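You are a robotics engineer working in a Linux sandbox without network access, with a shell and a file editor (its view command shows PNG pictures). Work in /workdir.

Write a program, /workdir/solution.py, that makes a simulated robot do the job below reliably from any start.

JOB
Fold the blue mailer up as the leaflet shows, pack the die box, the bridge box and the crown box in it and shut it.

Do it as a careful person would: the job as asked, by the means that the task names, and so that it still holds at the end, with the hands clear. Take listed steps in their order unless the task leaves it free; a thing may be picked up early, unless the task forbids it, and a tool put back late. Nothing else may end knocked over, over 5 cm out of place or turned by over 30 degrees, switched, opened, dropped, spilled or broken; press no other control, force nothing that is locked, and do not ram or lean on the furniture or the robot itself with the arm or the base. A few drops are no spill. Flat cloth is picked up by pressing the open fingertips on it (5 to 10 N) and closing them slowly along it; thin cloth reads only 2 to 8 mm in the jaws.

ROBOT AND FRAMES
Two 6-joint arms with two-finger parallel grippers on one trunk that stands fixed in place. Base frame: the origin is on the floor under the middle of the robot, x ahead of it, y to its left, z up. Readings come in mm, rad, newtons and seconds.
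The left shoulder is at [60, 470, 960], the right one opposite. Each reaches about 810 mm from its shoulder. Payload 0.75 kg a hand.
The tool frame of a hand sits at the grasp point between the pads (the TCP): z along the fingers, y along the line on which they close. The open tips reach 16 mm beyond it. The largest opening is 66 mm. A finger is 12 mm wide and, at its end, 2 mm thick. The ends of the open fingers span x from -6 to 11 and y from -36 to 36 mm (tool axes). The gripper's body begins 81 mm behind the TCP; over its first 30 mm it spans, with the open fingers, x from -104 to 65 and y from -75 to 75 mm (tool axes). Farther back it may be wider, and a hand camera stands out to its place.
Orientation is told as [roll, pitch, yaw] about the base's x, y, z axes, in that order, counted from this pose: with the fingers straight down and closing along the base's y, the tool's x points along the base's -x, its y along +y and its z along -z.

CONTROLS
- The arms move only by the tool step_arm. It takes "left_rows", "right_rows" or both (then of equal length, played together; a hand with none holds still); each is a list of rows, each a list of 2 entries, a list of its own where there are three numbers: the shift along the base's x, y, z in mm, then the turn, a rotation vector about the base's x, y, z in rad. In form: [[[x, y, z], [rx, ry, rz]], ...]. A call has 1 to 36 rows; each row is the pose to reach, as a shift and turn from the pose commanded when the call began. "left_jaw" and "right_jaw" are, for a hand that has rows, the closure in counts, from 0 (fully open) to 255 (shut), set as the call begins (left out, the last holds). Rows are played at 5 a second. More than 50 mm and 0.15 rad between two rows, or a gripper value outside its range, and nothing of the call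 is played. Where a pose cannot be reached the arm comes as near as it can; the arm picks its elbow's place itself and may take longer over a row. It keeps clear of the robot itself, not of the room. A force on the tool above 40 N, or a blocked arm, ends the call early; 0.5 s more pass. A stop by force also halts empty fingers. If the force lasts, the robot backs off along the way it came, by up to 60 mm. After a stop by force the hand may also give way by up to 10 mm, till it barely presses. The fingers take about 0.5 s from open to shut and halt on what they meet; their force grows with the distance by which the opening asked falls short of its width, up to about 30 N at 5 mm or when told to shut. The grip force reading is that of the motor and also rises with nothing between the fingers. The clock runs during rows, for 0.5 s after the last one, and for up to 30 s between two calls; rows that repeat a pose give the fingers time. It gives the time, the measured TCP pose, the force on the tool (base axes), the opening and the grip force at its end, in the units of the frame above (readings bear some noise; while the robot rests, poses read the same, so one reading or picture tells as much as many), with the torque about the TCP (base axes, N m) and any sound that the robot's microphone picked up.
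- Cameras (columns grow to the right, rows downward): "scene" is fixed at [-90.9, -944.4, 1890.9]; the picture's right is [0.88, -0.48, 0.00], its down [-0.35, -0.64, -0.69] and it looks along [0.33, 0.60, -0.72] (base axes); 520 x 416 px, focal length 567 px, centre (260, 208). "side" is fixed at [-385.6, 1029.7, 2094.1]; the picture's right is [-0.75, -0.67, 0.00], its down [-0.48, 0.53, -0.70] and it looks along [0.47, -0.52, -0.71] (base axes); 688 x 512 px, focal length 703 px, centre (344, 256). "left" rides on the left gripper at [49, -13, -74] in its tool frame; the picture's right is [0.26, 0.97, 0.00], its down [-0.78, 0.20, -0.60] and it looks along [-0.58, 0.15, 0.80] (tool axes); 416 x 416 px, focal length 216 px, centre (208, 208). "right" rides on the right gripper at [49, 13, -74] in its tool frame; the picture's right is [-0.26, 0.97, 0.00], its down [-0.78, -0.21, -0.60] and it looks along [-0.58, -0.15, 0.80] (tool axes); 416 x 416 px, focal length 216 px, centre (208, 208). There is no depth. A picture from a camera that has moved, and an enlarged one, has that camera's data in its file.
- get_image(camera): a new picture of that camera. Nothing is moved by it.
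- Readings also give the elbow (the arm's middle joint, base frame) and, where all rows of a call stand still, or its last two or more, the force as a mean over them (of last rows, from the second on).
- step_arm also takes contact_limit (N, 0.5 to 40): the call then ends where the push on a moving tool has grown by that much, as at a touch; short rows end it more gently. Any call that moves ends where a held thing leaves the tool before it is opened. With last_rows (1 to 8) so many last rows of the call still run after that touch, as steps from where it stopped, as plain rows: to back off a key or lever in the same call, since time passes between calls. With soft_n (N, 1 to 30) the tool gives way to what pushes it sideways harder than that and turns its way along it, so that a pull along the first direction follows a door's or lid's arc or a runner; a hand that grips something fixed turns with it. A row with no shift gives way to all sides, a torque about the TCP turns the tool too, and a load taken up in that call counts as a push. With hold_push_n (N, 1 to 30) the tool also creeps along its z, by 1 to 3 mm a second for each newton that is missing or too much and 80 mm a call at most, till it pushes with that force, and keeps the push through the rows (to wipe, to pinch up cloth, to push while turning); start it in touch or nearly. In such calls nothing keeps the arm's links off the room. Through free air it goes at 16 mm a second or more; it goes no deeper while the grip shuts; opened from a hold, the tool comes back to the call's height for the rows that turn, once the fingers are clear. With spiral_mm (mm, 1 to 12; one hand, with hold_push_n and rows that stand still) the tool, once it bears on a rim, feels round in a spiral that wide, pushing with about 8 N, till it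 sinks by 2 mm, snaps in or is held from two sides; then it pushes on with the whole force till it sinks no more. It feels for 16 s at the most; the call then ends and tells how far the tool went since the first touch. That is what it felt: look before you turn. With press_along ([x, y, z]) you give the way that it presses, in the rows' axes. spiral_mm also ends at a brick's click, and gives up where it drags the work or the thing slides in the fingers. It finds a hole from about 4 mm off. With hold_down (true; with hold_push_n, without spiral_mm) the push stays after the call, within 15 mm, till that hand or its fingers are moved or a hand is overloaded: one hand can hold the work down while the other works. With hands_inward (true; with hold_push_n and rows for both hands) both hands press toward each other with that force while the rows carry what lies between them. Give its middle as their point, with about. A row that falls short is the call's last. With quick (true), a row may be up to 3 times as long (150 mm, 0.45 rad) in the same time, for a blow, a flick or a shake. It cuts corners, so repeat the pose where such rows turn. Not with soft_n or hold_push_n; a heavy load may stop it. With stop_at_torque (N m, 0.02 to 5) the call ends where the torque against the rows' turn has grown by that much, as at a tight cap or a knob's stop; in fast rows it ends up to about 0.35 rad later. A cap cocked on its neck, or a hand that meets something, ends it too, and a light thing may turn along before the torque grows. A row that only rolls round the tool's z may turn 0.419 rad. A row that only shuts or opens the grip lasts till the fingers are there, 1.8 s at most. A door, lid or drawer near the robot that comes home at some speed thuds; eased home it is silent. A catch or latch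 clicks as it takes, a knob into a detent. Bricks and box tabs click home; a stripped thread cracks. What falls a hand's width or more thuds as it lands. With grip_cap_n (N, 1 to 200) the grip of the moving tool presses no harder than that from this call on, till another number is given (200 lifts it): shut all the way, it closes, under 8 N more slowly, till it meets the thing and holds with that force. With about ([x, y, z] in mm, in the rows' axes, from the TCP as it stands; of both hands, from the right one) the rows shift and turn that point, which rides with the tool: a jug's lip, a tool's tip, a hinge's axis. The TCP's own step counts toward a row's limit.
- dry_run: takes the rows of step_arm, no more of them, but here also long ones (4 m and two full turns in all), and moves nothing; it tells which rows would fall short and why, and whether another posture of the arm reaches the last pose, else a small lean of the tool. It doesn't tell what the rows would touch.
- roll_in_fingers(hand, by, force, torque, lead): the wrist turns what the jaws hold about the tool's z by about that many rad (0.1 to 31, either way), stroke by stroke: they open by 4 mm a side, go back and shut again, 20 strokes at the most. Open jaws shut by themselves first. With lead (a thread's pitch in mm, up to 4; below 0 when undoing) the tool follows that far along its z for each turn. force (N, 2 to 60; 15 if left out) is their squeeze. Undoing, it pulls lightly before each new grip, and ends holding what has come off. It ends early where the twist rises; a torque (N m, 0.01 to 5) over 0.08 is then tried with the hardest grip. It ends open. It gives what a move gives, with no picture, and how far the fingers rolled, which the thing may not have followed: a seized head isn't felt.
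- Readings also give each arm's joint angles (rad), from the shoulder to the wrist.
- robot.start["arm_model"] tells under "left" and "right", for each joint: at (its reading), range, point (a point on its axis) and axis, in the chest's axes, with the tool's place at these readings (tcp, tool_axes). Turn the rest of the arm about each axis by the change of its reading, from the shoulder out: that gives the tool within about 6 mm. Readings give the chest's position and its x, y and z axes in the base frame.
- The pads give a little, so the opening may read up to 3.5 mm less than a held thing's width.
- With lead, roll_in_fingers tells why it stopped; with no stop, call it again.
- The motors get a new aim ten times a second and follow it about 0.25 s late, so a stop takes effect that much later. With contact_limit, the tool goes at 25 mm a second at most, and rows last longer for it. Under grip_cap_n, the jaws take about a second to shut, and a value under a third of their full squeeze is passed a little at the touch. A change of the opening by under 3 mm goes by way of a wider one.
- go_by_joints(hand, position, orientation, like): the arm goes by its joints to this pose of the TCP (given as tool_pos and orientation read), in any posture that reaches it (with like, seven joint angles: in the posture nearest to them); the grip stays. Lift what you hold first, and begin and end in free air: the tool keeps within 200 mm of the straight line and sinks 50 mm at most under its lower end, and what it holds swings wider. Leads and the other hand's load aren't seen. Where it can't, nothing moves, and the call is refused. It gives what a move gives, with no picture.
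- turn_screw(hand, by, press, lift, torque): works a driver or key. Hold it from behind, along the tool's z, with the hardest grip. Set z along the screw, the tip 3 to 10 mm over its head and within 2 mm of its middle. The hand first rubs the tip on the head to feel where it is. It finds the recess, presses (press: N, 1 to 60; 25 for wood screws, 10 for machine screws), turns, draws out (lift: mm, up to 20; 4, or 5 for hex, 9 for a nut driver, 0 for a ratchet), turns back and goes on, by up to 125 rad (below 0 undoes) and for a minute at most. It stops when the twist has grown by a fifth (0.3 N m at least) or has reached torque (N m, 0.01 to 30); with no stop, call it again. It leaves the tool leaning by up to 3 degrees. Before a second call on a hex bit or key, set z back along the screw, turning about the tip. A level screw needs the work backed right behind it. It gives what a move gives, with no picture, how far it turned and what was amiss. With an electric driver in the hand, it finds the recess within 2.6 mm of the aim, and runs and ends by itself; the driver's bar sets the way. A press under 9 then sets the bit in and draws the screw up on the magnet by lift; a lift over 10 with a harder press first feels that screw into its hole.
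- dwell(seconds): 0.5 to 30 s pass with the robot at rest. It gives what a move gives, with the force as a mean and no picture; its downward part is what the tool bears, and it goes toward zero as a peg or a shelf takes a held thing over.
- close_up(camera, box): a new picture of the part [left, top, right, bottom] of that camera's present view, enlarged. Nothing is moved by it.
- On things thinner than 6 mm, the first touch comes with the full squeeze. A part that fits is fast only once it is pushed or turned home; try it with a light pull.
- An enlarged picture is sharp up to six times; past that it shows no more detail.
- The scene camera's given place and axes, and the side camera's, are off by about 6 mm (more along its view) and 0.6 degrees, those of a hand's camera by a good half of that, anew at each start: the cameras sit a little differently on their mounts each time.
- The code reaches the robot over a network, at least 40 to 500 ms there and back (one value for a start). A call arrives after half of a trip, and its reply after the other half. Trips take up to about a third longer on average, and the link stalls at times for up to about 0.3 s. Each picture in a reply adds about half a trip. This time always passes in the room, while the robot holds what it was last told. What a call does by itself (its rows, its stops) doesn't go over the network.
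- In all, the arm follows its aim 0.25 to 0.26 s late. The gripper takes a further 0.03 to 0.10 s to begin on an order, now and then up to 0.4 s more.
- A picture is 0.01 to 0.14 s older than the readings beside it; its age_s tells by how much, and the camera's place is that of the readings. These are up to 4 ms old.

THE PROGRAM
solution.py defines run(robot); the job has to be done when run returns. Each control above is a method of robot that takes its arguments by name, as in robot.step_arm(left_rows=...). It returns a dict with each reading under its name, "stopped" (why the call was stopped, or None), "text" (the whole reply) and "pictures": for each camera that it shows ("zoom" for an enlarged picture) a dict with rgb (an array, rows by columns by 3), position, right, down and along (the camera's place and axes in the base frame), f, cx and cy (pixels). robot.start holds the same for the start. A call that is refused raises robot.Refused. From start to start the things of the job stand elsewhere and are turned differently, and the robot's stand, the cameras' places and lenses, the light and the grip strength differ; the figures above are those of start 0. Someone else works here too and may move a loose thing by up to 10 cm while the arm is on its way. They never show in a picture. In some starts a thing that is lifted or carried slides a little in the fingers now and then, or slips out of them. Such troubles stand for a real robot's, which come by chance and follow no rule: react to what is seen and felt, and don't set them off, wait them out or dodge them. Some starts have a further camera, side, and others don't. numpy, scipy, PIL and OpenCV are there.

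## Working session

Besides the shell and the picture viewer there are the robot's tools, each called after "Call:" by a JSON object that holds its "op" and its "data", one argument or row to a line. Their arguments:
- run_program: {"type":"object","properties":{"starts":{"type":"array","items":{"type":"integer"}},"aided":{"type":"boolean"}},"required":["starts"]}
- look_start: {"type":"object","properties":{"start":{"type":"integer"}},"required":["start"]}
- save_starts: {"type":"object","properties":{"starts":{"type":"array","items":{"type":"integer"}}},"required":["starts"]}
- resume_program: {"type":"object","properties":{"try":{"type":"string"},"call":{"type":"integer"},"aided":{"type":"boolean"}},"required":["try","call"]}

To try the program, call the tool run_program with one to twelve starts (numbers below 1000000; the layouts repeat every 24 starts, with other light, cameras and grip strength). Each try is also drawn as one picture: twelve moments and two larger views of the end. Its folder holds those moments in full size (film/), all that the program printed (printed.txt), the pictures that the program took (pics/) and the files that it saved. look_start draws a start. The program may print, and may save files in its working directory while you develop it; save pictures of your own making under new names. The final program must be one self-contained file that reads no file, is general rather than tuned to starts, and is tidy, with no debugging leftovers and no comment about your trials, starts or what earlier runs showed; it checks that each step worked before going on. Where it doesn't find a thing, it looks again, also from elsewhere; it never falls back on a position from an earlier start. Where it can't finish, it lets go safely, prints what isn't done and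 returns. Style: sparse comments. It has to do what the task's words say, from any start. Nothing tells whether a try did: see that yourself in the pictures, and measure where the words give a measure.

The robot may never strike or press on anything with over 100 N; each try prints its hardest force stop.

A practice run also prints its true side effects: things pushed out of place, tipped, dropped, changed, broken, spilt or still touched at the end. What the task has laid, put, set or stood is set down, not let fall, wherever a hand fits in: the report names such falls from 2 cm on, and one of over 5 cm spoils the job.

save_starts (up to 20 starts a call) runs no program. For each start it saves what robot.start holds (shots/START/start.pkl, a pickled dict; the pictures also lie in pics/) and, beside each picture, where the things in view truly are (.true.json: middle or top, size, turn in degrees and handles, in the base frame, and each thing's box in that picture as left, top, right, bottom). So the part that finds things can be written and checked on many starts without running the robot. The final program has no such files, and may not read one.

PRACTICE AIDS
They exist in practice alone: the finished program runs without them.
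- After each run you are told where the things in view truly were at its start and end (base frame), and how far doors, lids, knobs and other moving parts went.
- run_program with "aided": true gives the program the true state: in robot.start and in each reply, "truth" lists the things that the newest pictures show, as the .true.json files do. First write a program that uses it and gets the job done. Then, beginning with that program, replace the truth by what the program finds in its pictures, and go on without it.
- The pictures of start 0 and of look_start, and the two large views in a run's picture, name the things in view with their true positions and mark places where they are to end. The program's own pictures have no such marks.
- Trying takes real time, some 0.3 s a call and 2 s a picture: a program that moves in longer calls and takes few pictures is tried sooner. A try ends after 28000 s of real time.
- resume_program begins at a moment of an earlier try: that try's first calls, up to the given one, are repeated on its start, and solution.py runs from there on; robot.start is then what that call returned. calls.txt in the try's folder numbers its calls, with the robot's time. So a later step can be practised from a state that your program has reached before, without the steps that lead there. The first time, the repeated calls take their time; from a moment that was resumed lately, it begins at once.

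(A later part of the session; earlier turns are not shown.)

Call:
{"op": "resume_program", "data": {
  "try": "032_start22",
  "call": 69,
  "aided": true
}}

```text
start 22: the program ran to its end; ended at 264 s after 95 calls; force stops 0; side effects: case mailer is still touched; picture: runs/038_start22/film.png
truly, at the start (base frame, mm): blue mailer middle [374.0, 163.0, 741.0], turned -80.0 degrees; die box middle [587.0, -188.0, 755.0], turned -87.0 degrees; blue mailer inside top [378.0, 164.0, 743.0], turned -80.0 degrees; bridge box middle [502.0, -183.0, 754.0], turned -94.0 degrees; crown box middle [422.0, -178.0, 754.0], turned -100.0 degrees; blue mailer front wall middle [286.0, 148.0, 741.0], turned to 0.0 degrees (shut 90.0, open 0.0); blue mailer right front ear middle [306.0, 40.0, 741.0], turned to -0.0 degrees (shut 90.0, open 0.0); blue mailer right outer wall middle [395.0, 44.0, 741.0], turned to -0.0 degrees (shut 90.0, open 0.0); blue mailer right wall top middle [401.0, 9.0, 741.0], turned to 0.0 degrees (shut 90.0, open 0.0); blue mailer back wall middle [461.0, 179.0, 741.0], turned to 0.0 degrees (shut 90.0, open 0.0); blue mailer left front ear middle [268.0, 256.0, 741.0], turned to -0.0 degrees (shut 90.0, open 0.0); blue mailer right back ear middle [479.0, 70.0, 741.0], turned to 0.0 degrees (shut 90.0, open 0.0); blue mailer left outer wall middle [353.0, 282.0, 741.0], turned to -0.0 degrees (shut 90.0, open 0.0); blue mailer right inner wall middle [407.0, -26.0, 741.0], turned to 0.0 degrees (shut 90.0, open 0.0); blue mailer left wall top middle [346.0, 318.0, 741.0], turned to 0.0 degrees (shut 90.0, open 0.0); blue mailer left back ear middle [441.0, 287.0, 741.0], turned to 0.0 degrees (shut 90.0, open 0.0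)
truly, at the end (base frame, mm): blue mailer middle [402.0, 191.0, 741.0], turned -64.0 degrees; die box middle [587.0, -188.0, 755.0], turned -87.0 degrees; blue mailer inside top [406.0, 192.0, 743.0], turned -64.0 degrees; bridge box middle [502.0, -183.0, 754.0], turned -94.0 degrees; crown box middle [422.0, -178.0, 754.0], turned -100.0 degrees; blue mailer right back ear middle [529.0, 131.0, 742.0], turned to 0.2 degrees (shut 90.0, open 0.0); blue mailer right outer wall middle [456.0, 82.0, 741.0], turned to 0.0 degrees (shut 90.0, open 0.0); blue mailer back wall middle [482.0, 230.0, 741.0], turned to 0.0 degrees (shut 90.0, open 0.0); blue mailer right wall top middle [472.0, 50.0, 742.0], turned to 0.5 degrees (shut 90.0, open 0.0); blue mailer right inner wall middle [488.0, 19.0, 742.0], turned to -0.0 degrees (shut 90.0, open 0.0); blue mailer front wall middle [323.0, 151.0, 742.0], turned to 0.3 degrees (shut 90.0, open 0.0); blue mailer left back ear middle [442.0, 308.0, 767.0], turned to 85.2 degrees (shut 90.0, open 0.0); blue mailer right lid wing middle [605.0, 179.0, 742.0], turned to 0.2 degrees (shut 90.0, open 0.0); blue mailer right front ear middle [373.0, 53.0, 742.0], turned to 0.2 degrees (shut 90.0, open 0.0); blue mailer left outer wall middle [348.0, 299.0, 742.0], turned to 0.1 degrees (shut 90.0, open 0.0); blue mailer lid middle [560.0, 269.0, 742.0], turned to -0.0 degrees (shut 90.0, open 0.0)
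truly, parts that move: blue mailer front wall turns from 90 (shut) to 0 (open) degrees: 0 at the start, 0 to 2.1 on the way, 0.3 at the end; blue mailer right front ear turns from 90 (shut) to 0 (open) degrees: -0 at the start, -0 to 0.2 on the way, 0.2 at the end; blue mailer right outer wall turns from 90 (shut) to 0 (open) degrees: -0 at the start, -0 to 0.3 on the way, 0 at the end; blue mailer right wall top turns from 90 (shut) to 0 (open) degrees: 0 at the start, 0 to 1 on the way, 0.5 at the end; blue mailer back wall turns from 90 (shut) to 0 (open) degrees: 0 at the start, 0 to 0.1 on the way, 0 at the end; blue mailer left front ear turns from 90 (shut) to 0 (open) degrees: -0 at the start, -0 to -0 on the way, 0 at the end; blue mailer right back ear turns from 90 (shut) to 0 (open) degrees: 0 at the start, 0 to 0.2 on the way, 0.2 at the end; blue mailer left outer wall turns from 90 (shut) to 0 (open) degrees: -0 at the start, -0 to 0.4 on the way, 0.1 at the end
     holder left at[ 40.  -30.    3.6] z[0.13, -0.4, -0.91] room [72, 42]
b28 a-20 x[0.2, -0.9, -0.3] (-8.8,1,1.7)(-1.8,1,1.2)(-0.7,1,1.3|0.0)(1.1,-0,0.8|0.1)(4.8,-2,0.9|0.1)(5.9,-3,1.2|0.5)(7.0,-4,1.8|0.8)(6.9,-4,1.7|1.1)(7.3,-4,2.9|2.1)
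     holder left at[ 40.  -30.    3.6] z[0.02, -0.42, -0.91] room [83, 48]
b20 a-10 x[0.1, -1.0, -0.2] (-7.0,3,1.1)(4.5,-4,1.3)(9.2,-7,0.0|0.9)(16.7,-12,1.1|0.5)
     holder left at[ 40.  -30.    3.6] z[0.02, -0.42, -0.91] room [83, 43]
b10 a-10 x[0.0, -1.0, -0.2] (-6.5,-3,1.0)(2.9,-2,0.7)(16.2,-10,-0.1|0.4)(17.6,-12,-0.1|0.4)
     holder left at[ 40.  -30.    3.6] z[0.02, -0.42, -0.91] room [83, 56]
b10 a-30 x[0.1, -0.9, -0.5] (-4.6,-1,1.1)(2.1,-3,0.8)(18.3,-14,-0.0|0.4)(19.1,-14,0.4|0.4)
     holder left at[ 40.  -30.    3.6] z[0.37, -0.2, -0.91] room [52, 36]
b38 a30 x[0.9, -0.3, 0.4] (-5.9,-2,2.8)(26.2,14,3.2)(35.2,19,2.8|0.2)(35.0,19,3.2|0.2)
     holder left at[ 40. -30.   5.] z[0.21, -0.67, -0.71] room [57, 45]
b25 a38 x[0.8, -0.3, 0.6] (-3.6,1,3.1)(5.2,1,3.4)(40.2,21,4.0|0.2)(57.2,32,4.7|0.2)
     holder left at[ 40. -30.   5.] z[0.21, -0.67, -0.71] room [57, 39]
b20 a42 x[0.7, -0.2, 0.6] (-1.8,1,3.1)(27.6,17,3.1)(46.2,28,3.4|0.2)(46.7,26,4.8|0.2)
```

```bash
cd /workdir; ls; wc -l src/*
```

```text
cal16.pkl
cal22.pkl
cal4.pkl
dbg.py
dev.py
fing.pkl
geo1.py
mk.py
mock.py
mont.py
pics
rect.py
runs
shots
solution.py
src
start0
t1.py
t10.py
t2.py
t3.py
t4.py
t5.py
t6.py
t7.py
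t8.py
t9.py
top.py
  242 src/arm.py
   79 src/calib.py
   20 src/e1.py
   33 src/e10.py
   27 src/e2.py
   17 src/e3.py
   32 src/e4.py
   28 src/e5.py
   21 src/e6.py
   11 src/e7.py
   29 src/e8.py
    9 src/e9.py
  117 src/eyes.py
   36 src/head.py
  239 src/job.py
  154 src/model.py
  206 src/vision.py
   86 src/x_dev.py
   75 src/x_lib.py
 1461 total
```

```bash
cd /workdir; cat src/head.py src/model.py src/vision.py
```

```text
import copy

import cv2
import numpy as np
from scipy.optimize import least_squares
from scipy.spatial.distance import cdist
from scipy.spatial.transform import Rotation

UP = np.array([0, 0, 1.0])


class Trouble(Exception):
    """A step that could not be done."""


def turn(vector):
    return Rotation.from_rotvec(vector).as_matrix()


def rotvec(R):
    return Rotation.from_matrix(R).as_rotvec()


def unit(v):
    v = np.asarray(v, float)
    return v / np.linalg.norm(v)


def cos(degrees):
    return np.cos(np.radians(degrees))


def sin(degrees):
    return np.sin(np.radians(degrees))


# ---------------------------------------------------------------- the mailer
# Mailer axes: u toward the lid, v to the left, w up from the card's middle plane.
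TABLE = 740.0
CARD = 3.0
HALF_U, HALF_V, WALL = 56.5, 88.25, 65.0


def _mirror(half):
    return half + [(u, -v) for u, v in reversed(half)]


def _arc(u, v, r, a0, a1, n):
    return [(u + r * np.cos(a), v + r * np.sin(a)) for a in np.radians(np.linspace(a0, a1, n))]


def _panels():
    """name: (parent, a point on the crease, direction away from it, outline)"""
    ear = [(59.9, 85), (59.9, 133.7), (63.5, 137.3), (103.3, 137.3), (117.2, 113.1), (119.7, 85)]
    wing = [(125.0, 76.7), (126.5, 86.6), (129.9, 96.5), (135.8, 105.8), (144.8, 114.5), (156.4, 124),
            (169.7, 133.4), (204.5, 133.4), (225.0, 76.7)]
    out = {
        'base': (None, (0, 0), (1, 0), _mirror([(-HALF_U, HALF_V), (HALF_U, HALF_V)])),
        'front': ('base', (-HALF_U, 0), (-1, 0), _mirror([(-121.5, 86), (-HALF_U, 86)])),
        'back': ('base', (HALF_U, 0), (1, 0), _mirror([(HALF_U, 86), (121.5, 86)])),
        'lid': ('back', (121.5, 0), (1, 0), _mirror([(121.5, 78), (231.3, 78)])),
        'tuck': ('lid', (231.3, 0), (1, 0), _mirror([(231.3, 72.7)] + _arc(268.5, 50.7, 22, 90, 0, 5))),
    }
    for s in (1, -1):
        def side(points, su=1):
            return [(su * u, s * v) for u, v in points]
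        out['front_ear', s] = ('front', (0, 85 * s), (0, s), side(ear, -1))
        out['back_ear', s] = ('back', (0, 85 * s), (0, s), side(ear))
        out['wing', s] = ('lid', (0, 76.7 * s), (0, s), side(wing))
        out['outer', s] = ('base', (0, HALF_V * s), (0, s),
                           side([(-58, HALF_V), (-58, 153.25), (58, 153.25), (58, HALF_V)]))
        out['top', s] = (('outer', s), (0, 153.25 * s), (0, s),
                         side([(-53.8, 153.25), (-53.8, 160.25), (53.8, 160.25), (53.8, 153.25)]))
        out['inner', s] = (('top', s), (0, 160.25 * s), (0, s),
                           side([(-53.8, 160.25), (-50.8, 223.2), (50.8, 223.2), (53.8, 160.25)]))
    return out


PANELS = _panels()
NAMES = list(PANELS)
INDEX = {n: i for i, n in enumerate(NAMES)}
PARENT = [INDEX.get(PANELS[n][0], -1) for n in NAMES]
PIVOT = np.array([[*PANELS[n][1], 0] for n in NAMES], float)
AXIS = np.cross([[*PANELS[n][2], 0] for n in NAMES], [0, 0, 1.0])
OUTLINE = [np.array(PANELS[n][3], float) for n in NAMES]
MOVES = np.eye(len(NAMES), dtype=bool)
for _i in range(1, len(NAMES)):
    MOVES[_i] |= MOVES[PARENT[_i]]


def _inside(i, uv, margin=0.0):
    """Which of these points of the flat blank lie in panel i, grown by margin."""
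    a = OUTLINE[i]
    e = np.roll(a, -1, 0) - a
    n = np.column_stack([e[:, 1], -e[:, 0]]) / np.linalg.norm(e, axis=1)[:, None]
    n *= np.sign(((a - a.mean(0)) * n).sum(1))[:, None]
    return (uv @ n.T - (a * n).sum(1) < margin).all(-1)


def _edge_samples(step=4.0):
    """Rows of panel, u, v, outward normal, and the crease that the edge lies on (0 for a cut edge)."""
    rows = []

    def add(i, a, b, centre, sign=1):
        a, b = np.asarray(a, float), np.asarray(b, float)
        length = np.linalg.norm(b - a)
        n = np.array([b[1] - a[1], a[0] - b[0]]) / length
        n *= sign * np.sign(n @ (a - centre))
        count = max(1, int(length / step))
        for t in (np.arange(count) + 0.5) / count:
            p = a + t * (b - a)
            crease = 0
            for j in range(len(NAMES)):
                if sign > 0 and (PARENT[j] == i or PARENT[i] == j) and _inside(j, (p + 0.7 * n)[None])[0]:
                    crease = max(i, j)
            notch = NAMES[i] == 'front' and p[0] < -121 and abs(p[1]) < 12
            tab = abs(p[1]) > 223 and 17 < abs(p[0]) < 42
            if not notch and not tab:
                rows.append([i, *p, *n, crease])

    for i, poly in enumerate(OUTLINE):
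        for a, b in zip(poly, np.roll(poly, -1, 0)):
            add(i, a, b, poly.mean(0))
    for su in (1, -1):
        for sv in (1, -1):
            slot = np.array([(18, 79), (41.6, 79), (41.6, 83.3), (18, 83.3)]) * [su, sv]
            for a, b in zip(slot, np.roll(slot, -1, 0)):
                add(0, a, b, slot.mean(0), -1)
    notch = _arc(-121.5, 0, 10.5, -75, 75, 6)
    for a, b in zip(notch, notch[1:]):
        add(INDEX['front'], a, b, np.array([-121.5, 0]), -1)
    return np.array(rows)


EDGES = _edge_samples()
_grid = np.mgrid[-120:292:9, -220:224:9].reshape(2, -1).T
SURFACE = [np.vstack([_grid[_inside(i, _grid)], EDGES[EDGES[:, 0] == i, 1:3]]) for i in range(len(NAMES))]


class Mailer:
    """The mailer's pose and the angles of its creases."""

    def __init__(self, x, y, yaw):
        self.p = np.array([x, y, TABLE + CARD / 2])
        self.R = turn([0, 0, yaw])
        self.angle = np.zeros(len(NAMES))

    def copy(self):
        return copy.deepcopy(self)

    def __getitem__(self, name):
        return np.degrees(self.angle[INDEX[name]])

    def __setitem__(self, name, degrees):
        self.angle[INDEX[name]] = np.radians(degrees)

    @property
    def yaw(self):
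        return np.arctan2(self.R[1, 0], self.R[0, 0])

    def at(self, u, v, w):
        return self.p + self.R @ [u, v, w]

    def local(self, point):
        return (point - self.p) @ self.R

    def frames(self):
        Rs, ps = [self.R], [self.p]
        folds = Rotation.from_rotvec(AXIS * self.angle[:, None]).as_matrix()
        for i in range(1, len(NAMES)):
            R = Rs[PARENT[i]] @ folds[i]
            ps.append(ps[PARENT[i]] + (Rs[PARENT[i]] - R) @ PIVOT[i])
            Rs.append(R)
        return np.array(Rs), np.array(ps)

    def on(self, name, u, v, w=0.0):
        """Where a point of the flat blank now is."""
        Rs, ps = self.frames()
        return ps[INDEX[name]] + Rs[INDEX[name]] @ [u, v, w]

    def folded(self, angles):
        other = self.copy()
        for name, degrees in angles.items():
            other[name] = degrees
        return other

    def cloud(self, without=()):
        """Points all over the card."""
        return np.vstack([p + uv @ R[:, :2].T for name, uv, R, p in zip(NAMES, SURFACE, *self.frames())
                          if name not in without])


# ---------------------------------------------------------------- seeing the mailer
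class View:
    """A picture, its camera's pose, and how unsure that pose is (6 x 6: shift, turn)."""

    def __init__(self, picture):
        self.rgb = np.asarray(picture['rgb'])
        self.f, self.cx, self.cy = picture['f'], picture['cx'], picture['cy']
        self.p = np.array(picture['position'], float)
        axes = np.column_stack([picture['right'], picture['down'], picture['along']])
        self.R = Rotation.from_matrix(axes).as_matrix()
        self.cov = np.diag([6.0] * 3 + [0.01] * 3) ** 2
        self.height, self.width = self.rgb.shape[:2]
        r, g, b = cv2.GaussianBlur(self.rgb.astype(np.float32), (0, 0), 0.7).transpose(2, 0, 1)
        plain = (b < 1.1 * r) & (b > 0.6 * r) & (g > 45)
        ratio = np.median(b[plain] / r[plain]) if plain.sum() > 500 else 0.85
        self.blue = b - ratio * r
        self.tint = self.blue / (b + 8) * np.clip((b - 1.02 * g) / (0.12 * b + 1), 0, 1)
        self.dark = ((self.tint < 0.2) & (g < 0.55 * np.percentile(g, 85))).astype(np.float32)

    def project(self, X):
        c = (X - self.p) @ self.R
        depth = np.maximum(c[..., 2], 1e-3)
        return np.stack([self.cx + self.f * c[..., 0] / depth, self.cy + self.f * c[..., 1] / depth], -1), c

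    def ray(self, x, y):
        x, y = np.asarray(x, float), np.asarray(y, float)
        return np.stack([(x - self.cx) / self.f, (y - self.cy) / self.f, np.ones_like(x)], -1) @ self.R.T

    def on_plane(self, x, y, z):
        d = self.ray(x, y)
        return self.p + d * ((z - self.p[2]) / d[..., 2])[..., None]

    def within(self, px, border=2):
        return ((px[..., 0] > border) & (px[..., 0] < self.width - border)
                & (px[..., 1] > border) & (px[..., 1] < self.height - border))

    def sample(self, image, px):
        px = (px - 0.5).astype(np.float32)
        shape = px.shape[:-1]
        px = px.reshape(shape[0], -1, 2)
        out = cv2.remap(image, px, None, cv2.INTER_LINEAR, borderMode=cv2.BORDER_REPLICATE)
        return out.reshape(shape + image.shape[2:])


def cast(frames, eye, X, own):
    """For sight lines to the points X: is another panel in front of them, is one behind."""
    Rs, ps = frames
    front = np.zeros(len(X), bool)
    behind = np.zeros(len(X), bool)
    length = np.linalg.norm(X - eye, axis=1)
    for i in range(len(NAMES)):
        e = (eye - ps[i]) @ Rs[i]
        d = (X - eye) @ Rs[i]
        t = (np.sign(e[2]) * CARD / 2 - e[2]) / np.where(np.abs(d[:, 2]) < 1e-6, 1e-6, d[:, 2])
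        uv = e[:2] + d[:, :2] * t[:, None]
        gap = (t - 1) * length
        other = (own != i) & (t > 0)
        front |= other & (gap < -1.0) & _inside(i, uv, 1.0)
        behind |= other & (gap > 1.0) & _inside(i, uv, 1.5)
    return front, behind


def edges_in_view(mailer, view, frames=None):
    """The edge samples that this view should show: panel, place, pixel, outward normal, card behind."""
    Rs, ps = frames = frames or mailer.frames()
    panel, crease = EDGES[:, 0].astype(int), EDGES[:, 5].astype(int)
    R = Rs[panel]
    X = ps[panel] + np.einsum('nij,nj->ni', R[:, :, :2], EDGES[:, 1:3])
    sight = view.p - X
    facing = (sight * R[:, :, 2]).sum(1) / np.linalg.norm(sight, axis=1)
    X = X + np.sign(facing)[:, None] * R[:, :, 2] * CARD / 2
    out = np.einsum('nij,nj->ni', R[:, :, :2], EDGES[:, 3:5])
    px, c = view.project(X)
    folded = (crease == 0) | ((np.abs(mailer.angle[crease]) > 0.8) & (facing < 0))
    keep = np.flatnonzero(folded & (np.abs(facing) > 0.12) & (c[:, 2] > 30) & view.within(px))
    front, behind = cast(frames, view.p, X[keep], panel[keep])
    keep, behind = keep[~front], behind[~front]
    X, px, out = X[keep], px[keep], out[keep]
    along = view.project(X + 0.5 * np.cross(R[keep, :, 2], out))[0] - px
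    normal = along[:, ::-1] * [1, -1] / (np.linalg.norm(along, axis=1)[:, None] + 1e-9)
    normal *= np.sign(((view.project(X + 0.5 * out)[0] - px) * normal).sum(1))[:, None]
    return panel[keep], X, px, normal, behind | (crease[keep] > 0)


def find_edges(view, px, normal, either, reach):
    """Along each normal, the offset in pixels of the likeliest edge of blue card, and its strength."""
    steps = np.arange(-reach - 3, reach + 4.0)
    line = px[:, None] + normal[:, None] * steps[:, None]
    blue, tint = view.sample(view.blue, line), view.sample(view.tint, line)
    drop = (blue[:, 2:-4] - blue[:, 4:-2]) / (np.maximum(blue[:, 1:-5], blue[:, 5:-1]) + 10)
    drop = np.where(either[:, None], np.maximum(drop, -0.7 * drop), drop)
    good = (np.maximum(tint[:, :-6], tint[:, 1:-5]) > 0.25) & view.within(line[:, 3:-3], 1)
    peak = np.zeros_like(good)
    peak[:, 1:-1] = (drop[:, 1:-1] >= drop[:, :-2]) & (drop[:, 1:-1] > drop[:, 2:])
    score = np.minimum(drop, 0.35) * good * peak * np.exp(-0.7 * (steps[3:-3] / reach) ** 2)
    k = np.clip(score.argmax(1), 1, score.shape[1] - 2)
    n = np.arange(len(k))
    a, b, c = drop[n, k - 1], drop[n, k], drop[n, k + 1]
    offset = steps[3:-3][k] + np.clip(0.5 * (a - c) / np.minimum(a - 2 * b + c, -1e-6), -0.5, 0.5)
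    return offset, np.where(score[n, k] > 0.02, np.clip((b - 0.06) / 0.16, 0, 1), 0)


def fit(mailer, views, sigma, reaches=(12, 8, 5, 3, 2, 1.5, 1.5)):
    """Moves the mailer and the views' cameras till the model's edges lie on the pictures' edges.

    sigma: how unsure shift (3), turn (3) and the creases are beforehand. reaches: search widths in mm.
    Returns how unsure they are afterwards; each view gets its cov and the share of edges found."""
    count = 5 + len(NAMES)
    size = count + 6 * len(views)
    prior = np.zeros((size, size))
    prior[:count, :count] = np.diag(1 / np.maximum(sigma, 1e-5) ** 2)
    for k, view in enumerate(views):
        at = slice(count + 6 * k, count + 6 * k + 6)
        prior[at, at] = np.linalg.inv(view.cov)
    moved = np.zeros(size)
    for reach in reaches:
        Rs, ps = frames = mailer.frames()
        axes = np.einsum('nij,nj->ni', Rs, AXIS)[1:]
        pivots = (ps + np.einsum('nij,nj->ni', Rs, PIVOT))[1:]
        rows, offsets, weights, scales, owners = [], [], [], [], []
        for k, view in enumerate(views):
            panel, X, px, normal, either = edges_in_view(mailer, view, frames)
            view.found, view.expected = np.zeros(len(NAMES)), np.bincount(panel, minlength=len(NAMES))
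            if len(X) < 5:
                continue
            c = view.project(X)[1]
            mm = c[:, 2] / view.f
            offset, strength = find_edges(view, px, normal, either, int(np.clip(reach / np.median(mm), 2.5, 40)))
            pull = np.column_stack([normal, -(normal * c[:, :2]).sum(1) / c[:, 2]]) @ view.R.T
            J = np.zeros((len(X), size))
            J[:, :3], J[:, 3:6] = pull, np.cross(X - mailer.p, pull)
            J[:, 6:count] = np.einsum('nji,ni->nj', np.cross(axes, X[:, None] - pivots), pull) * MOVES[panel, 1:]
            J[:, count + 6 * k:count + 6 * k + 6] = -np.hstack([pull, np.cross(X - view.p, pull)])
            rows.append(J)
            offsets.append(offset * mm)
            weights.append(strength / (1.2 ** 2 + mm ** 2))
            scales.append(np.maximum(0.4 * reach, 0.8 * mm))
            owners.append((view, panel, strength))
        if not rows:
            return np.asarray(sigma)
        J, offset, weight, scale = map(np.concatenate, (rows, offsets, weights, scales))
        step = np.zeros(size)
        for _ in range(4):
            robust = 1 / (1 + ((offset - J @ step) / scale) ** 2) ** 2
            Jw = J * (weight * robust)[:, None]
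            H = Jw.T @ J + prior
            step = np.linalg.solve(H, Jw.T @ offset - prior @ moved)
        moved += step
        mailer.p, mailer.R = mailer.p + step[:3], turn(step[3:6]) @ mailer.R
        mailer.angle[1:] += step[6:count]
        for k, view in enumerate(views):
            s = step[count + 6 * k:count + 6 * k + 6]
            view.p, view.R = view.p + s[:3], turn(s[3:]) @ view.R
        for view, panel, strength in owners:
            view.found = np.bincount(panel, (strength > 0.3) * (robust[:len(panel)] > 0.2), len(NAMES))
            robust = robust[len(panel):]
    cov = np.linalg.inv(H)
    for k, view in enumerate(views):
        view.cov_after = cov[count + 6 * k:count + 6 * k + 6, count + 6 * k:count + 6 * k + 6]
    return np.sqrt(np.diag(cov)[:count])


def unsure(shift=0.0, yaw=0.0, lift=0.0, tilt=0.0, creases=0.0, **named):
    """The sigma for fit, from mm and degrees."""
    sigma = np.r_[shift, shift, lift, np.radians([tilt, tilt, yaw]), np.full(len(NAMES) - 1, np.radians(creases))]
    for i, name in enumerate(NAMES):
        kind = name if isinstance(name, str) else name[0]
        if kind in named:
            sigma[5 + i] = np.radians(named[kind])
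    return sigma
def locate(mailer, views, yaws, scale=4.0):
    """Searches the whole table for the mailer's silhouette; gives the best match and how well it matches."""
    xs, ys = np.arange(-100, 1000, scale), np.arange(-600, 900, scale)
    grid = np.stack(np.broadcast_arrays(xs[:, None], ys, TABLE + CARD), -1)
    maps = []
    for view in views:
        px, c = view.project(grid)
        seen = view.within(px) & (c[..., 2] > 30)
        px = np.clip(px, -5, 2000)
        blue, hidden = view.sample(view.tint, px) > 0.25, view.sample(view.dark, px) > 0.5
        maps.append((seen * np.where(blue, 1, np.where(hidden, -0.1, -1))).astype(np.float32))
    half, best = int(330 / scale), (-1, mailer)
    for yaw in yaws:
        trial = mailer.copy()
        trial.R = turn([0, 0, yaw])
        Rs, ps = trial.frames()
        score, area = 0, 0
        for view, seen in zip(views, maps):
            shape = np.zeros((2 * half + 1, 2 * half + 1), np.uint8)
            for R, p, outline in zip(Rs, ps, OUTLINE):
                d = p + outline @ R[:, :2].T - view.p
                flat = view.p + d * ((TABLE + CARD - view.p[2]) / np.minimum(d[:, 2:], -20)) - trial.p
                cv2.fillConvexPoly(shape, np.round(flat[:, 1::-1] / scale + half).astype(np.int32), 1)
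            rim = cv2.dilate(shape, np.ones((9, 9), np.uint8)) - shape
            score = score + cv2.filter2D(seen, -1, shape.astype(np.float32), borderType=cv2.BORDER_CONSTANT)
            score = score - cv2.filter2D(np.maximum(seen, 0), -1, rim.astype(np.float32), borderType=cv2.BORDER_CONSTANT)
            area += int(shape.sum())
        i, j = np.unravel_index(score.argmax(), score.shape)
        if score[i, j] / area > best[0]:
            trial.p = np.array([xs[i], ys[j], TABLE + CARD / 2])
            best = score[i, j] / area, trial
    return best[1], best[0]
```

```bash
cd /workdir; cat src/arm.py src/calib.py
```

```text
# ---------------------------------------------------------------- the arms
TOOL_DOWN = np.diag([-1.0, 1, -1])
TIP = np.array([3.2, 0, 16.0])
OPEN = 66.0


def _spin(axis, a):
    c, s = np.cos(a), np.sin(a)
    return np.array({'x': [[1, 0, 0], [0, c, -s], [0, s, c]], 'y': [[c, 0, s], [0, 1, 0], [-s, 0, c]],
                     'z': [[c, -s, 0], [s, c, 0], [0, 0, 1]]}[axis])


def pointing(heading, dip=90, roll=0):
    """Tool axes with the fingers at this heading and dip; without roll they close level, across the heading."""
    heading, dip, roll = np.radians([heading, dip, roll])
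    return _spin('z', heading) @ _spin('y', dip - np.pi / 2) @ TOOL_DOWN @ _spin('z', roll)


# The hand's body as blocks (low and high corner), from the fingertips: slide rail, both cameras, wrist.
BLOCKS = np.array([((-22, -78, -127), (22, 78, -97)), ((22, -20, -110), (62, 20, -82)),
                   ((-108, -22, -161), (-30, 22, -116)), ((-30, -30, -230), (30, 30, -127))], float)
BODY = np.array([(x, y, z) for low, high in BLOCKS
                 for x in np.linspace(low[0], high[0], 3) for y in np.linspace(low[1], high[1], 2 + int(high[1] / 20))
                 for z in np.linspace(low[2], high[2], 2 + int((high[2] - low[2]) / 40))])


def hand_points(p, R, width):
    fingers = [(x * (5 + 0.345 * d), s * (width / 2 + y), -d) for d in (0, 15, 30, 50, 70)
               for x in (-1, 1) for s in (1, -1) for y in (0.1 * d, 2.2 + 0.43 * d)]
    return p + np.vstack([BODY, fingers]) @ R.T


def body_gap(points, p, R):
    local = ((points - p) @ R)[:, None]
    return np.sqrt((np.maximum(np.maximum(BLOCKS[:, 0] - local, local - BLOCKS[:, 1]), 0) ** 2).sum(2).min(initial=1e6))


def finger_gap(points, p, R, width):
    x, y, z = ((points - p) @ R).T
    d, y = np.clip(-z, 0, 72), np.abs(y) - width / 2
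    outside = [np.abs(x) - 5 - 0.345 * d, np.maximum(0.1 * d - y, y - 2.2 - 0.43 * d), np.maximum(z, -97 - z)]
    return np.sqrt((np.maximum(outside, 0) ** 2).sum(0).min(initial=1e6))


class Arm:
    """One arm. Joints: azimuth, shoulder, elbow, forearm roll, wrist pitch, wrist roll.

    Its poses are those of the point midway between the fingertips, corrected by the calibration."""
    LOW = np.array([-3.0, -1.7, 0.55, -2.95, 0.25, -2.95])
    HIGH = np.array([3.0, 1.2, 3.0, 2.95, 2.1, 2.95])
    STIFFNESS = np.array([43, 265, 227, 10.4, 37, 10.4])
    UPPER, FORE, HAND = 305.94, 300.0, 199.7
    BEND = np.arctan2(60, 300)
    FLANGE = np.array([[0, 0, 1.0], [0, 1, 0], [-1, 0, 0]])

    def __init__(self, name, start):
        self.name, self.side = name, 1 if name == 'left' else -1
        self.shoulder = np.array(start['chest position']) + [60, 470 * self.side, 0]
        self.offset, self.mount = np.zeros(6), np.zeros(6)
        self.read(start)
        self.restart(self.tool(self.q))

    def read(self, reply):
        s = -self.side
        self.q = np.array(reply[self.name + '_joint angles'])[[0, 1, 3, 4, 5, 6]] * [s, 1, 1, s, 1, s]
        self.width = reply[self.name + '_grip_width']
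        self.told = (np.array(reply[self.name + '_tool_pos']),
                     Rotation.from_euler('xyz', reply[self.name + '_orientation']).as_matrix() @ TOOL_DOWN)

    def restart(self, sent):
        self.sent, self.goal = sent, self.q.copy()
        self.way, self.trim, self.force = np.zeros(6), np.zeros(6), np.zeros(3)

    def chain(self, q):
        """Elbow, wrist and the tool's axes."""
        R = _spin('z', q[0])
        elbow = self.shoulder + R @ _spin('y', q[1] + self.BEND)[:, 2] * self.UPPER
        R = R @ _spin('y', q[1] + q[2] - np.pi / 2)
        return elbow, elbow + R[:, 0] * self.FORE, R @ _spin('x', q[3]) @ _spin('y', q[4]) @ _spin('x', q[5]) @ self.FLANGE

    def tool(self, q):
        _, wrist, R = self.chain(q)
        return wrist + R[:, 2] * self.HAND, R

    def pose(self, q):
        p, R = self.tool(q + self.offset)
        return p + R @ TIP, R

    @property
    def p(self):
        return self.pose(self.q)[0]

    @property
    def R(self):
        return self.pose(self.q)[1]

    @property
    def aim(self):
        return self.pose(self.goal)

    def joints(self, p, R):
        d = p - R @ TIP - R[:, 2] * self.HAND - self.shoulder
        a, b, reach = self.UPPER, self.FORE, np.linalg.norm(d)
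        lift = np.arccos(np.clip((a * a + reach * reach - b * b) / (2 * a * reach), -1, 1))
        bend = np.arccos(np.clip((reach * reach - a * a - b * b) / (2 * a * b), -1, 1))
        q = [np.arctan2(d[1], d[0]), np.arctan2(np.hypot(d[0], d[1]), d[2]) - lift - self.BEND, bend + self.BEND]
        W = (_spin('z', q[0]) @ _spin('y', q[1] + q[2] - np.pi / 2)).T @ R @ self.FLANGE.T
        wrist = [np.arctan2(W[1, 0], -W[2, 0]), np.arccos(np.clip(W[0, 0], -1, 1)), np.arctan2(W[0, 1], W[0, 2])]
        return np.array(q + wrist) - self.offset

    def room(self, poses):
        """How far, in rad, these poses in a row stay from the joints' limits."""
        q = np.unwrap([self.joints(*pose[:2]) for pose in poses], axis=0)
        return min((q - self.LOW).min(), (self.HIGH - q).min())

    def torque(self, q, force):
        here = self.pose(q)[0]
        return np.array([(self.pose(q + 1e-3 * e)[0] - here) @ force for e in np.eye(6)])

    def command(self, q, force):
        """Takes q as the next goal; gives the pose to ask for, allowing for sag, friction and a force to exert."""
        elbow, wrist, R = self.chain(q)
        out = np.array([np.cos(q[0]), np.sin(q[0]), 0])
        upper, fore, hand = (elbow - self.shoulder) @ out, (wrist - elbow) @ out, R[:, 2] @ out
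        sag = np.array([0, 0.0564 * upper + 0.0386 * fore + 2.84 * hand, 0.0273 * fore + 2 * hand, 0, 0, 0])
        sag[3:5] = 5 * np.hypot(*R[:2, 2]) * np.array([0, np.cos(q[3])])
        friction = np.array([5.4, 0.5 + 0.53 * abs(sag[1]), 6.9, 2.5, 2.2, 5.0])
        spring = self.torque(q, force) / self.STIFFNESS if force.any() else 0
        self.way = np.clip(self.way + (q - self.goal) / 0.0015, -1, 1)
        self.trim *= np.exp(-np.abs(q - self.goal) / 0.15)
        self.goal, self.force = q, force
        return self.tool(q + (self.way * friction - sag) / 1000 + spring + self.trim)

    def between(self, a, b, t):
        """The pose at share t of the way between two sets of joint angles."""
        (p0, R0), (p1, R1) = self.pose(a), self.pose(b)
        if np.abs(b - a)[3:].max() < 0.8:
            R = turn(t * rotvec(R1 @ R0.T)) @ R0
        else:
            R = self.pose(a + t * (b - a))[1]
        return p0 + t * (p1 - p0), R

    def camera(self, picture):
        """Where the hand's camera is said to sit, in tool axes."""
        p, R = self.told
        axes = np.column_stack([picture['right'], picture['down'], picture['along']])
        return (np.array(picture['position']) - p) @ R, Rotation.from_matrix(R.T @ axes).as_matrix()


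def counts(width):
    return int(np.interp(width, [0, 0.5, 4, 14, 25, 45, 56, OPEN], [255, 250, 240, 200, 160, 80, 40, 0]))


class Body:
    """Both arms, moved along fingertip poses (place, axes) or (place, axes, force to exert)."""

    def __init__(self, robot):
        self.robot = robot
        self.left, self.right = self.arms = [Arm(name, robot.start) for name in ('left', 'right')]

    def call(self, control, **arguments):
        reply = getattr(self.robot, control)(**arguments)
        if 'left_tool_pos' in reply:
            for arm in self.arms:
                arm.read(reply)
        return reply

    def jump(self, arm, p, R):
        """Goes by the joints, in free air; afterwards the commanded pose is known for sure."""
        q = arm.joints(p, R)
        p, R = arm.tool(q)
        s = -arm.side
        self.call('go_by_joints', hand=arm.name, position=p.tolist(), like=np.insert(q * [s, 1, 1, s, 1, s], 2, 0).tolist(),
                  orientation=Rotation.from_matrix(R @ TOOL_DOWN).as_euler('xyz').tolist())
        arm.restart((p, R))

    def move(self, paths, speed=140, jaws=None, rest=0, **options):
        """paths: for each arm a list of poses; the arms go through theirs in step. jaws: openings in mm."""
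        plans = {arm: [] for arm in paths}
        for k in range(max(map(len, paths.values()))):
            legs, rows = {}, 1
            for arm, path in paths.items():
                p, R, *force = path[min(k, len(path) - 1)]
                q0, f0 = plans[arm][-1] if plans[arm] else (arm.goal, arm.force)
                q = arm.joints(np.asarray(p, float), R)
                if np.linalg.norm(arm.pose(q)[0] - p) > 3:
                    raise Trouble(f'the {arm.name} arm cannot reach {np.round(p)}')
                legs[arm] = q0, q, f0, np.array(force[0] if force else np.zeros(3), float)
                probes = [arm.between(q0, q, t) for t in np.linspace(0, 1, 5)]
                swing = 4 * max(np.linalg.norm(rotvec(b[1] @ a[1].T)) for a, b in zip(probes, probes[1:]))
                rows = max(rows, swing / min(0.115, speed / 700), np.linalg.norm(p - probes[0][0]) / (speed / 5),
                           np.linalg.norm(legs[arm][3] - f0) / 4)
            rows = int(np.ceil(rows))
            for arm, (q0, q, f0, f) in legs.items():
                plans[arm] += [(arm.joints(*arm.between(q0, q, t)), f0 + t * (f - f0)) for t in np.arange(1, rows + 1) / rows]
        poses = {arm: [arm.command(*step) for step in plan + plan[-1:] * rest] for arm, plan in plans.items()}
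        options.update({arm.name + '_jaw': counts(width) for arm, width in (jaws or {}).items()})
        self.play(poses, options)

    def play(self, poses, options):
        def gap(a, b):
            return max(np.linalg.norm(a[0] - b[0]) / 48, np.linalg.norm(rotvec(a[1] @ b[1].T)) / 0.145)

        while any(poses.values()):
            rows, last = {arm: [] for arm in poses}, {arm: arm.sent for arm in poses}
            for _ in range(36):
                if not any(poses.values()) or any(r and np.linalg.norm(r[-1][1]) > 2.8 for r in rows.values()):
                    break
                share = 1 / np.ceil(max(gap(poses[arm][0], last[arm]) for arm in poses) + 1e-9)
                for arm in poses:
                    (p0, R0), (p, R) = last[arm], poses[arm].pop(0) if share == 1 else poses[arm][0]
                    p, R = last[arm] = p0 + share * (p - p0), turn(share * rotvec(R @ R0.T)) @ R0
                    rows[arm].append([(p - arm.sent[0]).tolist(), rotvec(R @ arm.sent[1].T).tolist()])
            reply = self.call('step_arm', **{arm.name + '_rows': rows[arm] for arm in rows}, **options)
            short = [key for key in reply if 'out of reach' in key or 'short' in key]
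            for arm in poses:
                arm.sent = last[arm]
            if reply['stopped'] or short:
                for arm in poses:
                    arm.restart(arm.told)
                raise Trouble(f"a move was cut short: {reply['stopped'] or short[0]}")

    def settle(self, *arms, within=1.2):
        """Works off what the joints still lack of their goals."""
        for _ in range(3):
            poses = {}
            for arm in arms:
                if np.linalg.norm(arm.p - arm.aim[0]) > within:
                    lack = arm.goal - arm.q
                    off = np.abs(lack) > 0.0012
                    onward = np.sign(lack) * arm.way > 0.5
                    arm.trim += np.clip(lack, -0.03, 0.03) * (off & onward)
                    arm.way = np.where(off, np.sign(lack), arm.way)
                    poses[arm] = [arm.command(arm.goal, arm.force)]
            if not poses:
                break
            self.play(poses, {})

    def grip(self, arm, width, **options):
        self.move({arm: [(*arm.aim, arm.force)]}, jaws={arm: width}, rest=1, **options)


# ---------------------------------------------------------------- calibration
def _finger_edges():
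    """Points on the outline of the open fingers, and the way that their edges run, in tool axes."""
    points, ways = [], []
    for s in (1, -1):
        for start, way, steps in (((-1.67, 32.85, 16), (1, 0, 0), np.linspace(1.5, 8.2, 6)),
                                  ((-1.67, 32.85, 16), (-0.359, 0.097, -1), np.linspace(2, 30, 8)),
                                  ((8.05, 35.03, 16), (0.199, 0.434, -1), np.linspace(2, 30, 8))):
            points += [(start + t * np.array(way)) * [1, s, 1] for t in steps]
            ways += [unit(way) * [1, s, 1]] * len(steps)
    return np.array(points), np.array(ways)


FINGER_POINTS, FINGER_WAYS = _finger_edges()
MOUNT_SIGMA = np.array([4.0] * 3 + [0.005] * 3)
OFFSET_SIGMA = np.array([0.01] * 3 + [0.06] * 3)


def mounted(place, mount):
    return place[0] + mount[:3], turn(mount[3:]) @ place[1]


def finger_errors(views, place):
    """Finds the fingers' outline in a hand's pictures; gives a function from the mount to the misfit."""
    eye = copy.copy(views[0])
    grey = cv2.GaussianBlur(np.max([v.rgb.max(2) for v in views], 0).astype(np.float32), (0, 0), 0.6)
    light = np.minimum(grey, 3 * np.percentile(grey, 10) + 40)

    def outline(mount):
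        eye.p, eye.R = mounted(place, mount)
        px = eye.project(FINGER_POINTS)[0]
        along = eye.project(FINGER_POINTS + 0.1 * FINGER_WAYS)[0] - px
        normal = along[:, ::-1] * [1, -1] / np.linalg.norm(along, axis=1)[:, None]
        inward = eye.project(FINGER_POINTS * [0, 0, 1] + np.sign(FINGER_POINTS) * [0, 36, 0] + [3, 0, -12])[0] - px
        top = np.tile(np.arange(22) >= 14, 2)
        return px, normal * -np.sign(np.where(top, normal[:, 1], (normal * inward).sum(1)))[:, None]

    def misfit(mount):
        px, normal = outline(mount)
        return ((px - seen) * normal).sum(1) / 1.0

    mount = np.zeros(6)
    for reach in (22, 12, 6, 3, 2):
        px, normal = outline(mount)
        steps = np.arange(-reach - 1, reach + 1.1, 0.25)
        profile = eye.sample(light if reach > 3 else grey, px[:, None] + normal[:, None] * steps[:, None])
        rise = profile[:, 8:] - profile[:, :-8]
        rise = np.maximum(rise - 0.7 * rise.max(1, keepdims=True), 0) + 1e-9
        seen = px + normal * (rise @ steps[4:-4] / rise.sum(1))[:, None]
        mount = least_squares(lambda m: np.r_[misfit(m), m / MOUNT_SIGMA], mount, x_scale=MOUNT_SIGMA, loss='soft_l1').x
    return misfit, mount


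def adjust(arms, mailer, shots, fingers):
    """Finds the joints' offsets, the cameras' mounts and the blank's place that explain the shots best.

    A shot is an arm, its joint readings, its camera's nominal place and a view fitted to the blank."""
    roots = [np.linalg.cholesky(np.linalg.inv(view.cov_after + np.diag([0.5] * 3 + [0.002] * 3) ** 2)).T
             for *_, view in shots]
    sigma = np.r_[np.tile(np.r_[OFFSET_SIGMA, MOUNT_SIGMA], 2), 30, 30, 0.1]

    def errors(x):
        own = dict(zip(arms, x[:24].reshape(2, 12)))
        W, shift = turn([0, 0, x[26]]), np.r_[x[24:26], 0]
        out = [x / sigma] + [fingers[arm](own[arm][6:]) for arm in fingers]
        for (arm, q, place, view), root in zip(shots, roots):
            p, R = arm.tool(q + own[arm][:6])
            cp, cR = mounted(place, own[arm][6:])
            out.append(root @ np.r_[mailer.p + shift + W @ (view.p - mailer.p) - p - R @ cp, rotvec(W @ view.R @ (R @ cR).T)])
        return np.concatenate(out)

    start = np.r_[np.concatenate([np.r_[arm.offset, arm.mount] for arm in arms]), 0, 0, 0]
    best = least_squares(errors, start, x_scale=sigma, loss='soft_l1', f_scale=1.5)
    for arm, x in zip(arms, best.x[:24].reshape(2, 12)):
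        arm.offset, arm.mount = x[:6], x[6:]
    mailer.p, mailer.R = mailer.p + np.r_[best.x[24:26], 0], turn([0, 0, best.x[26]]) @ mailer.R
    return np.sqrt((best.fun[-6 * len(shots):].reshape(-1, 6) ** 2).mean(1))
```

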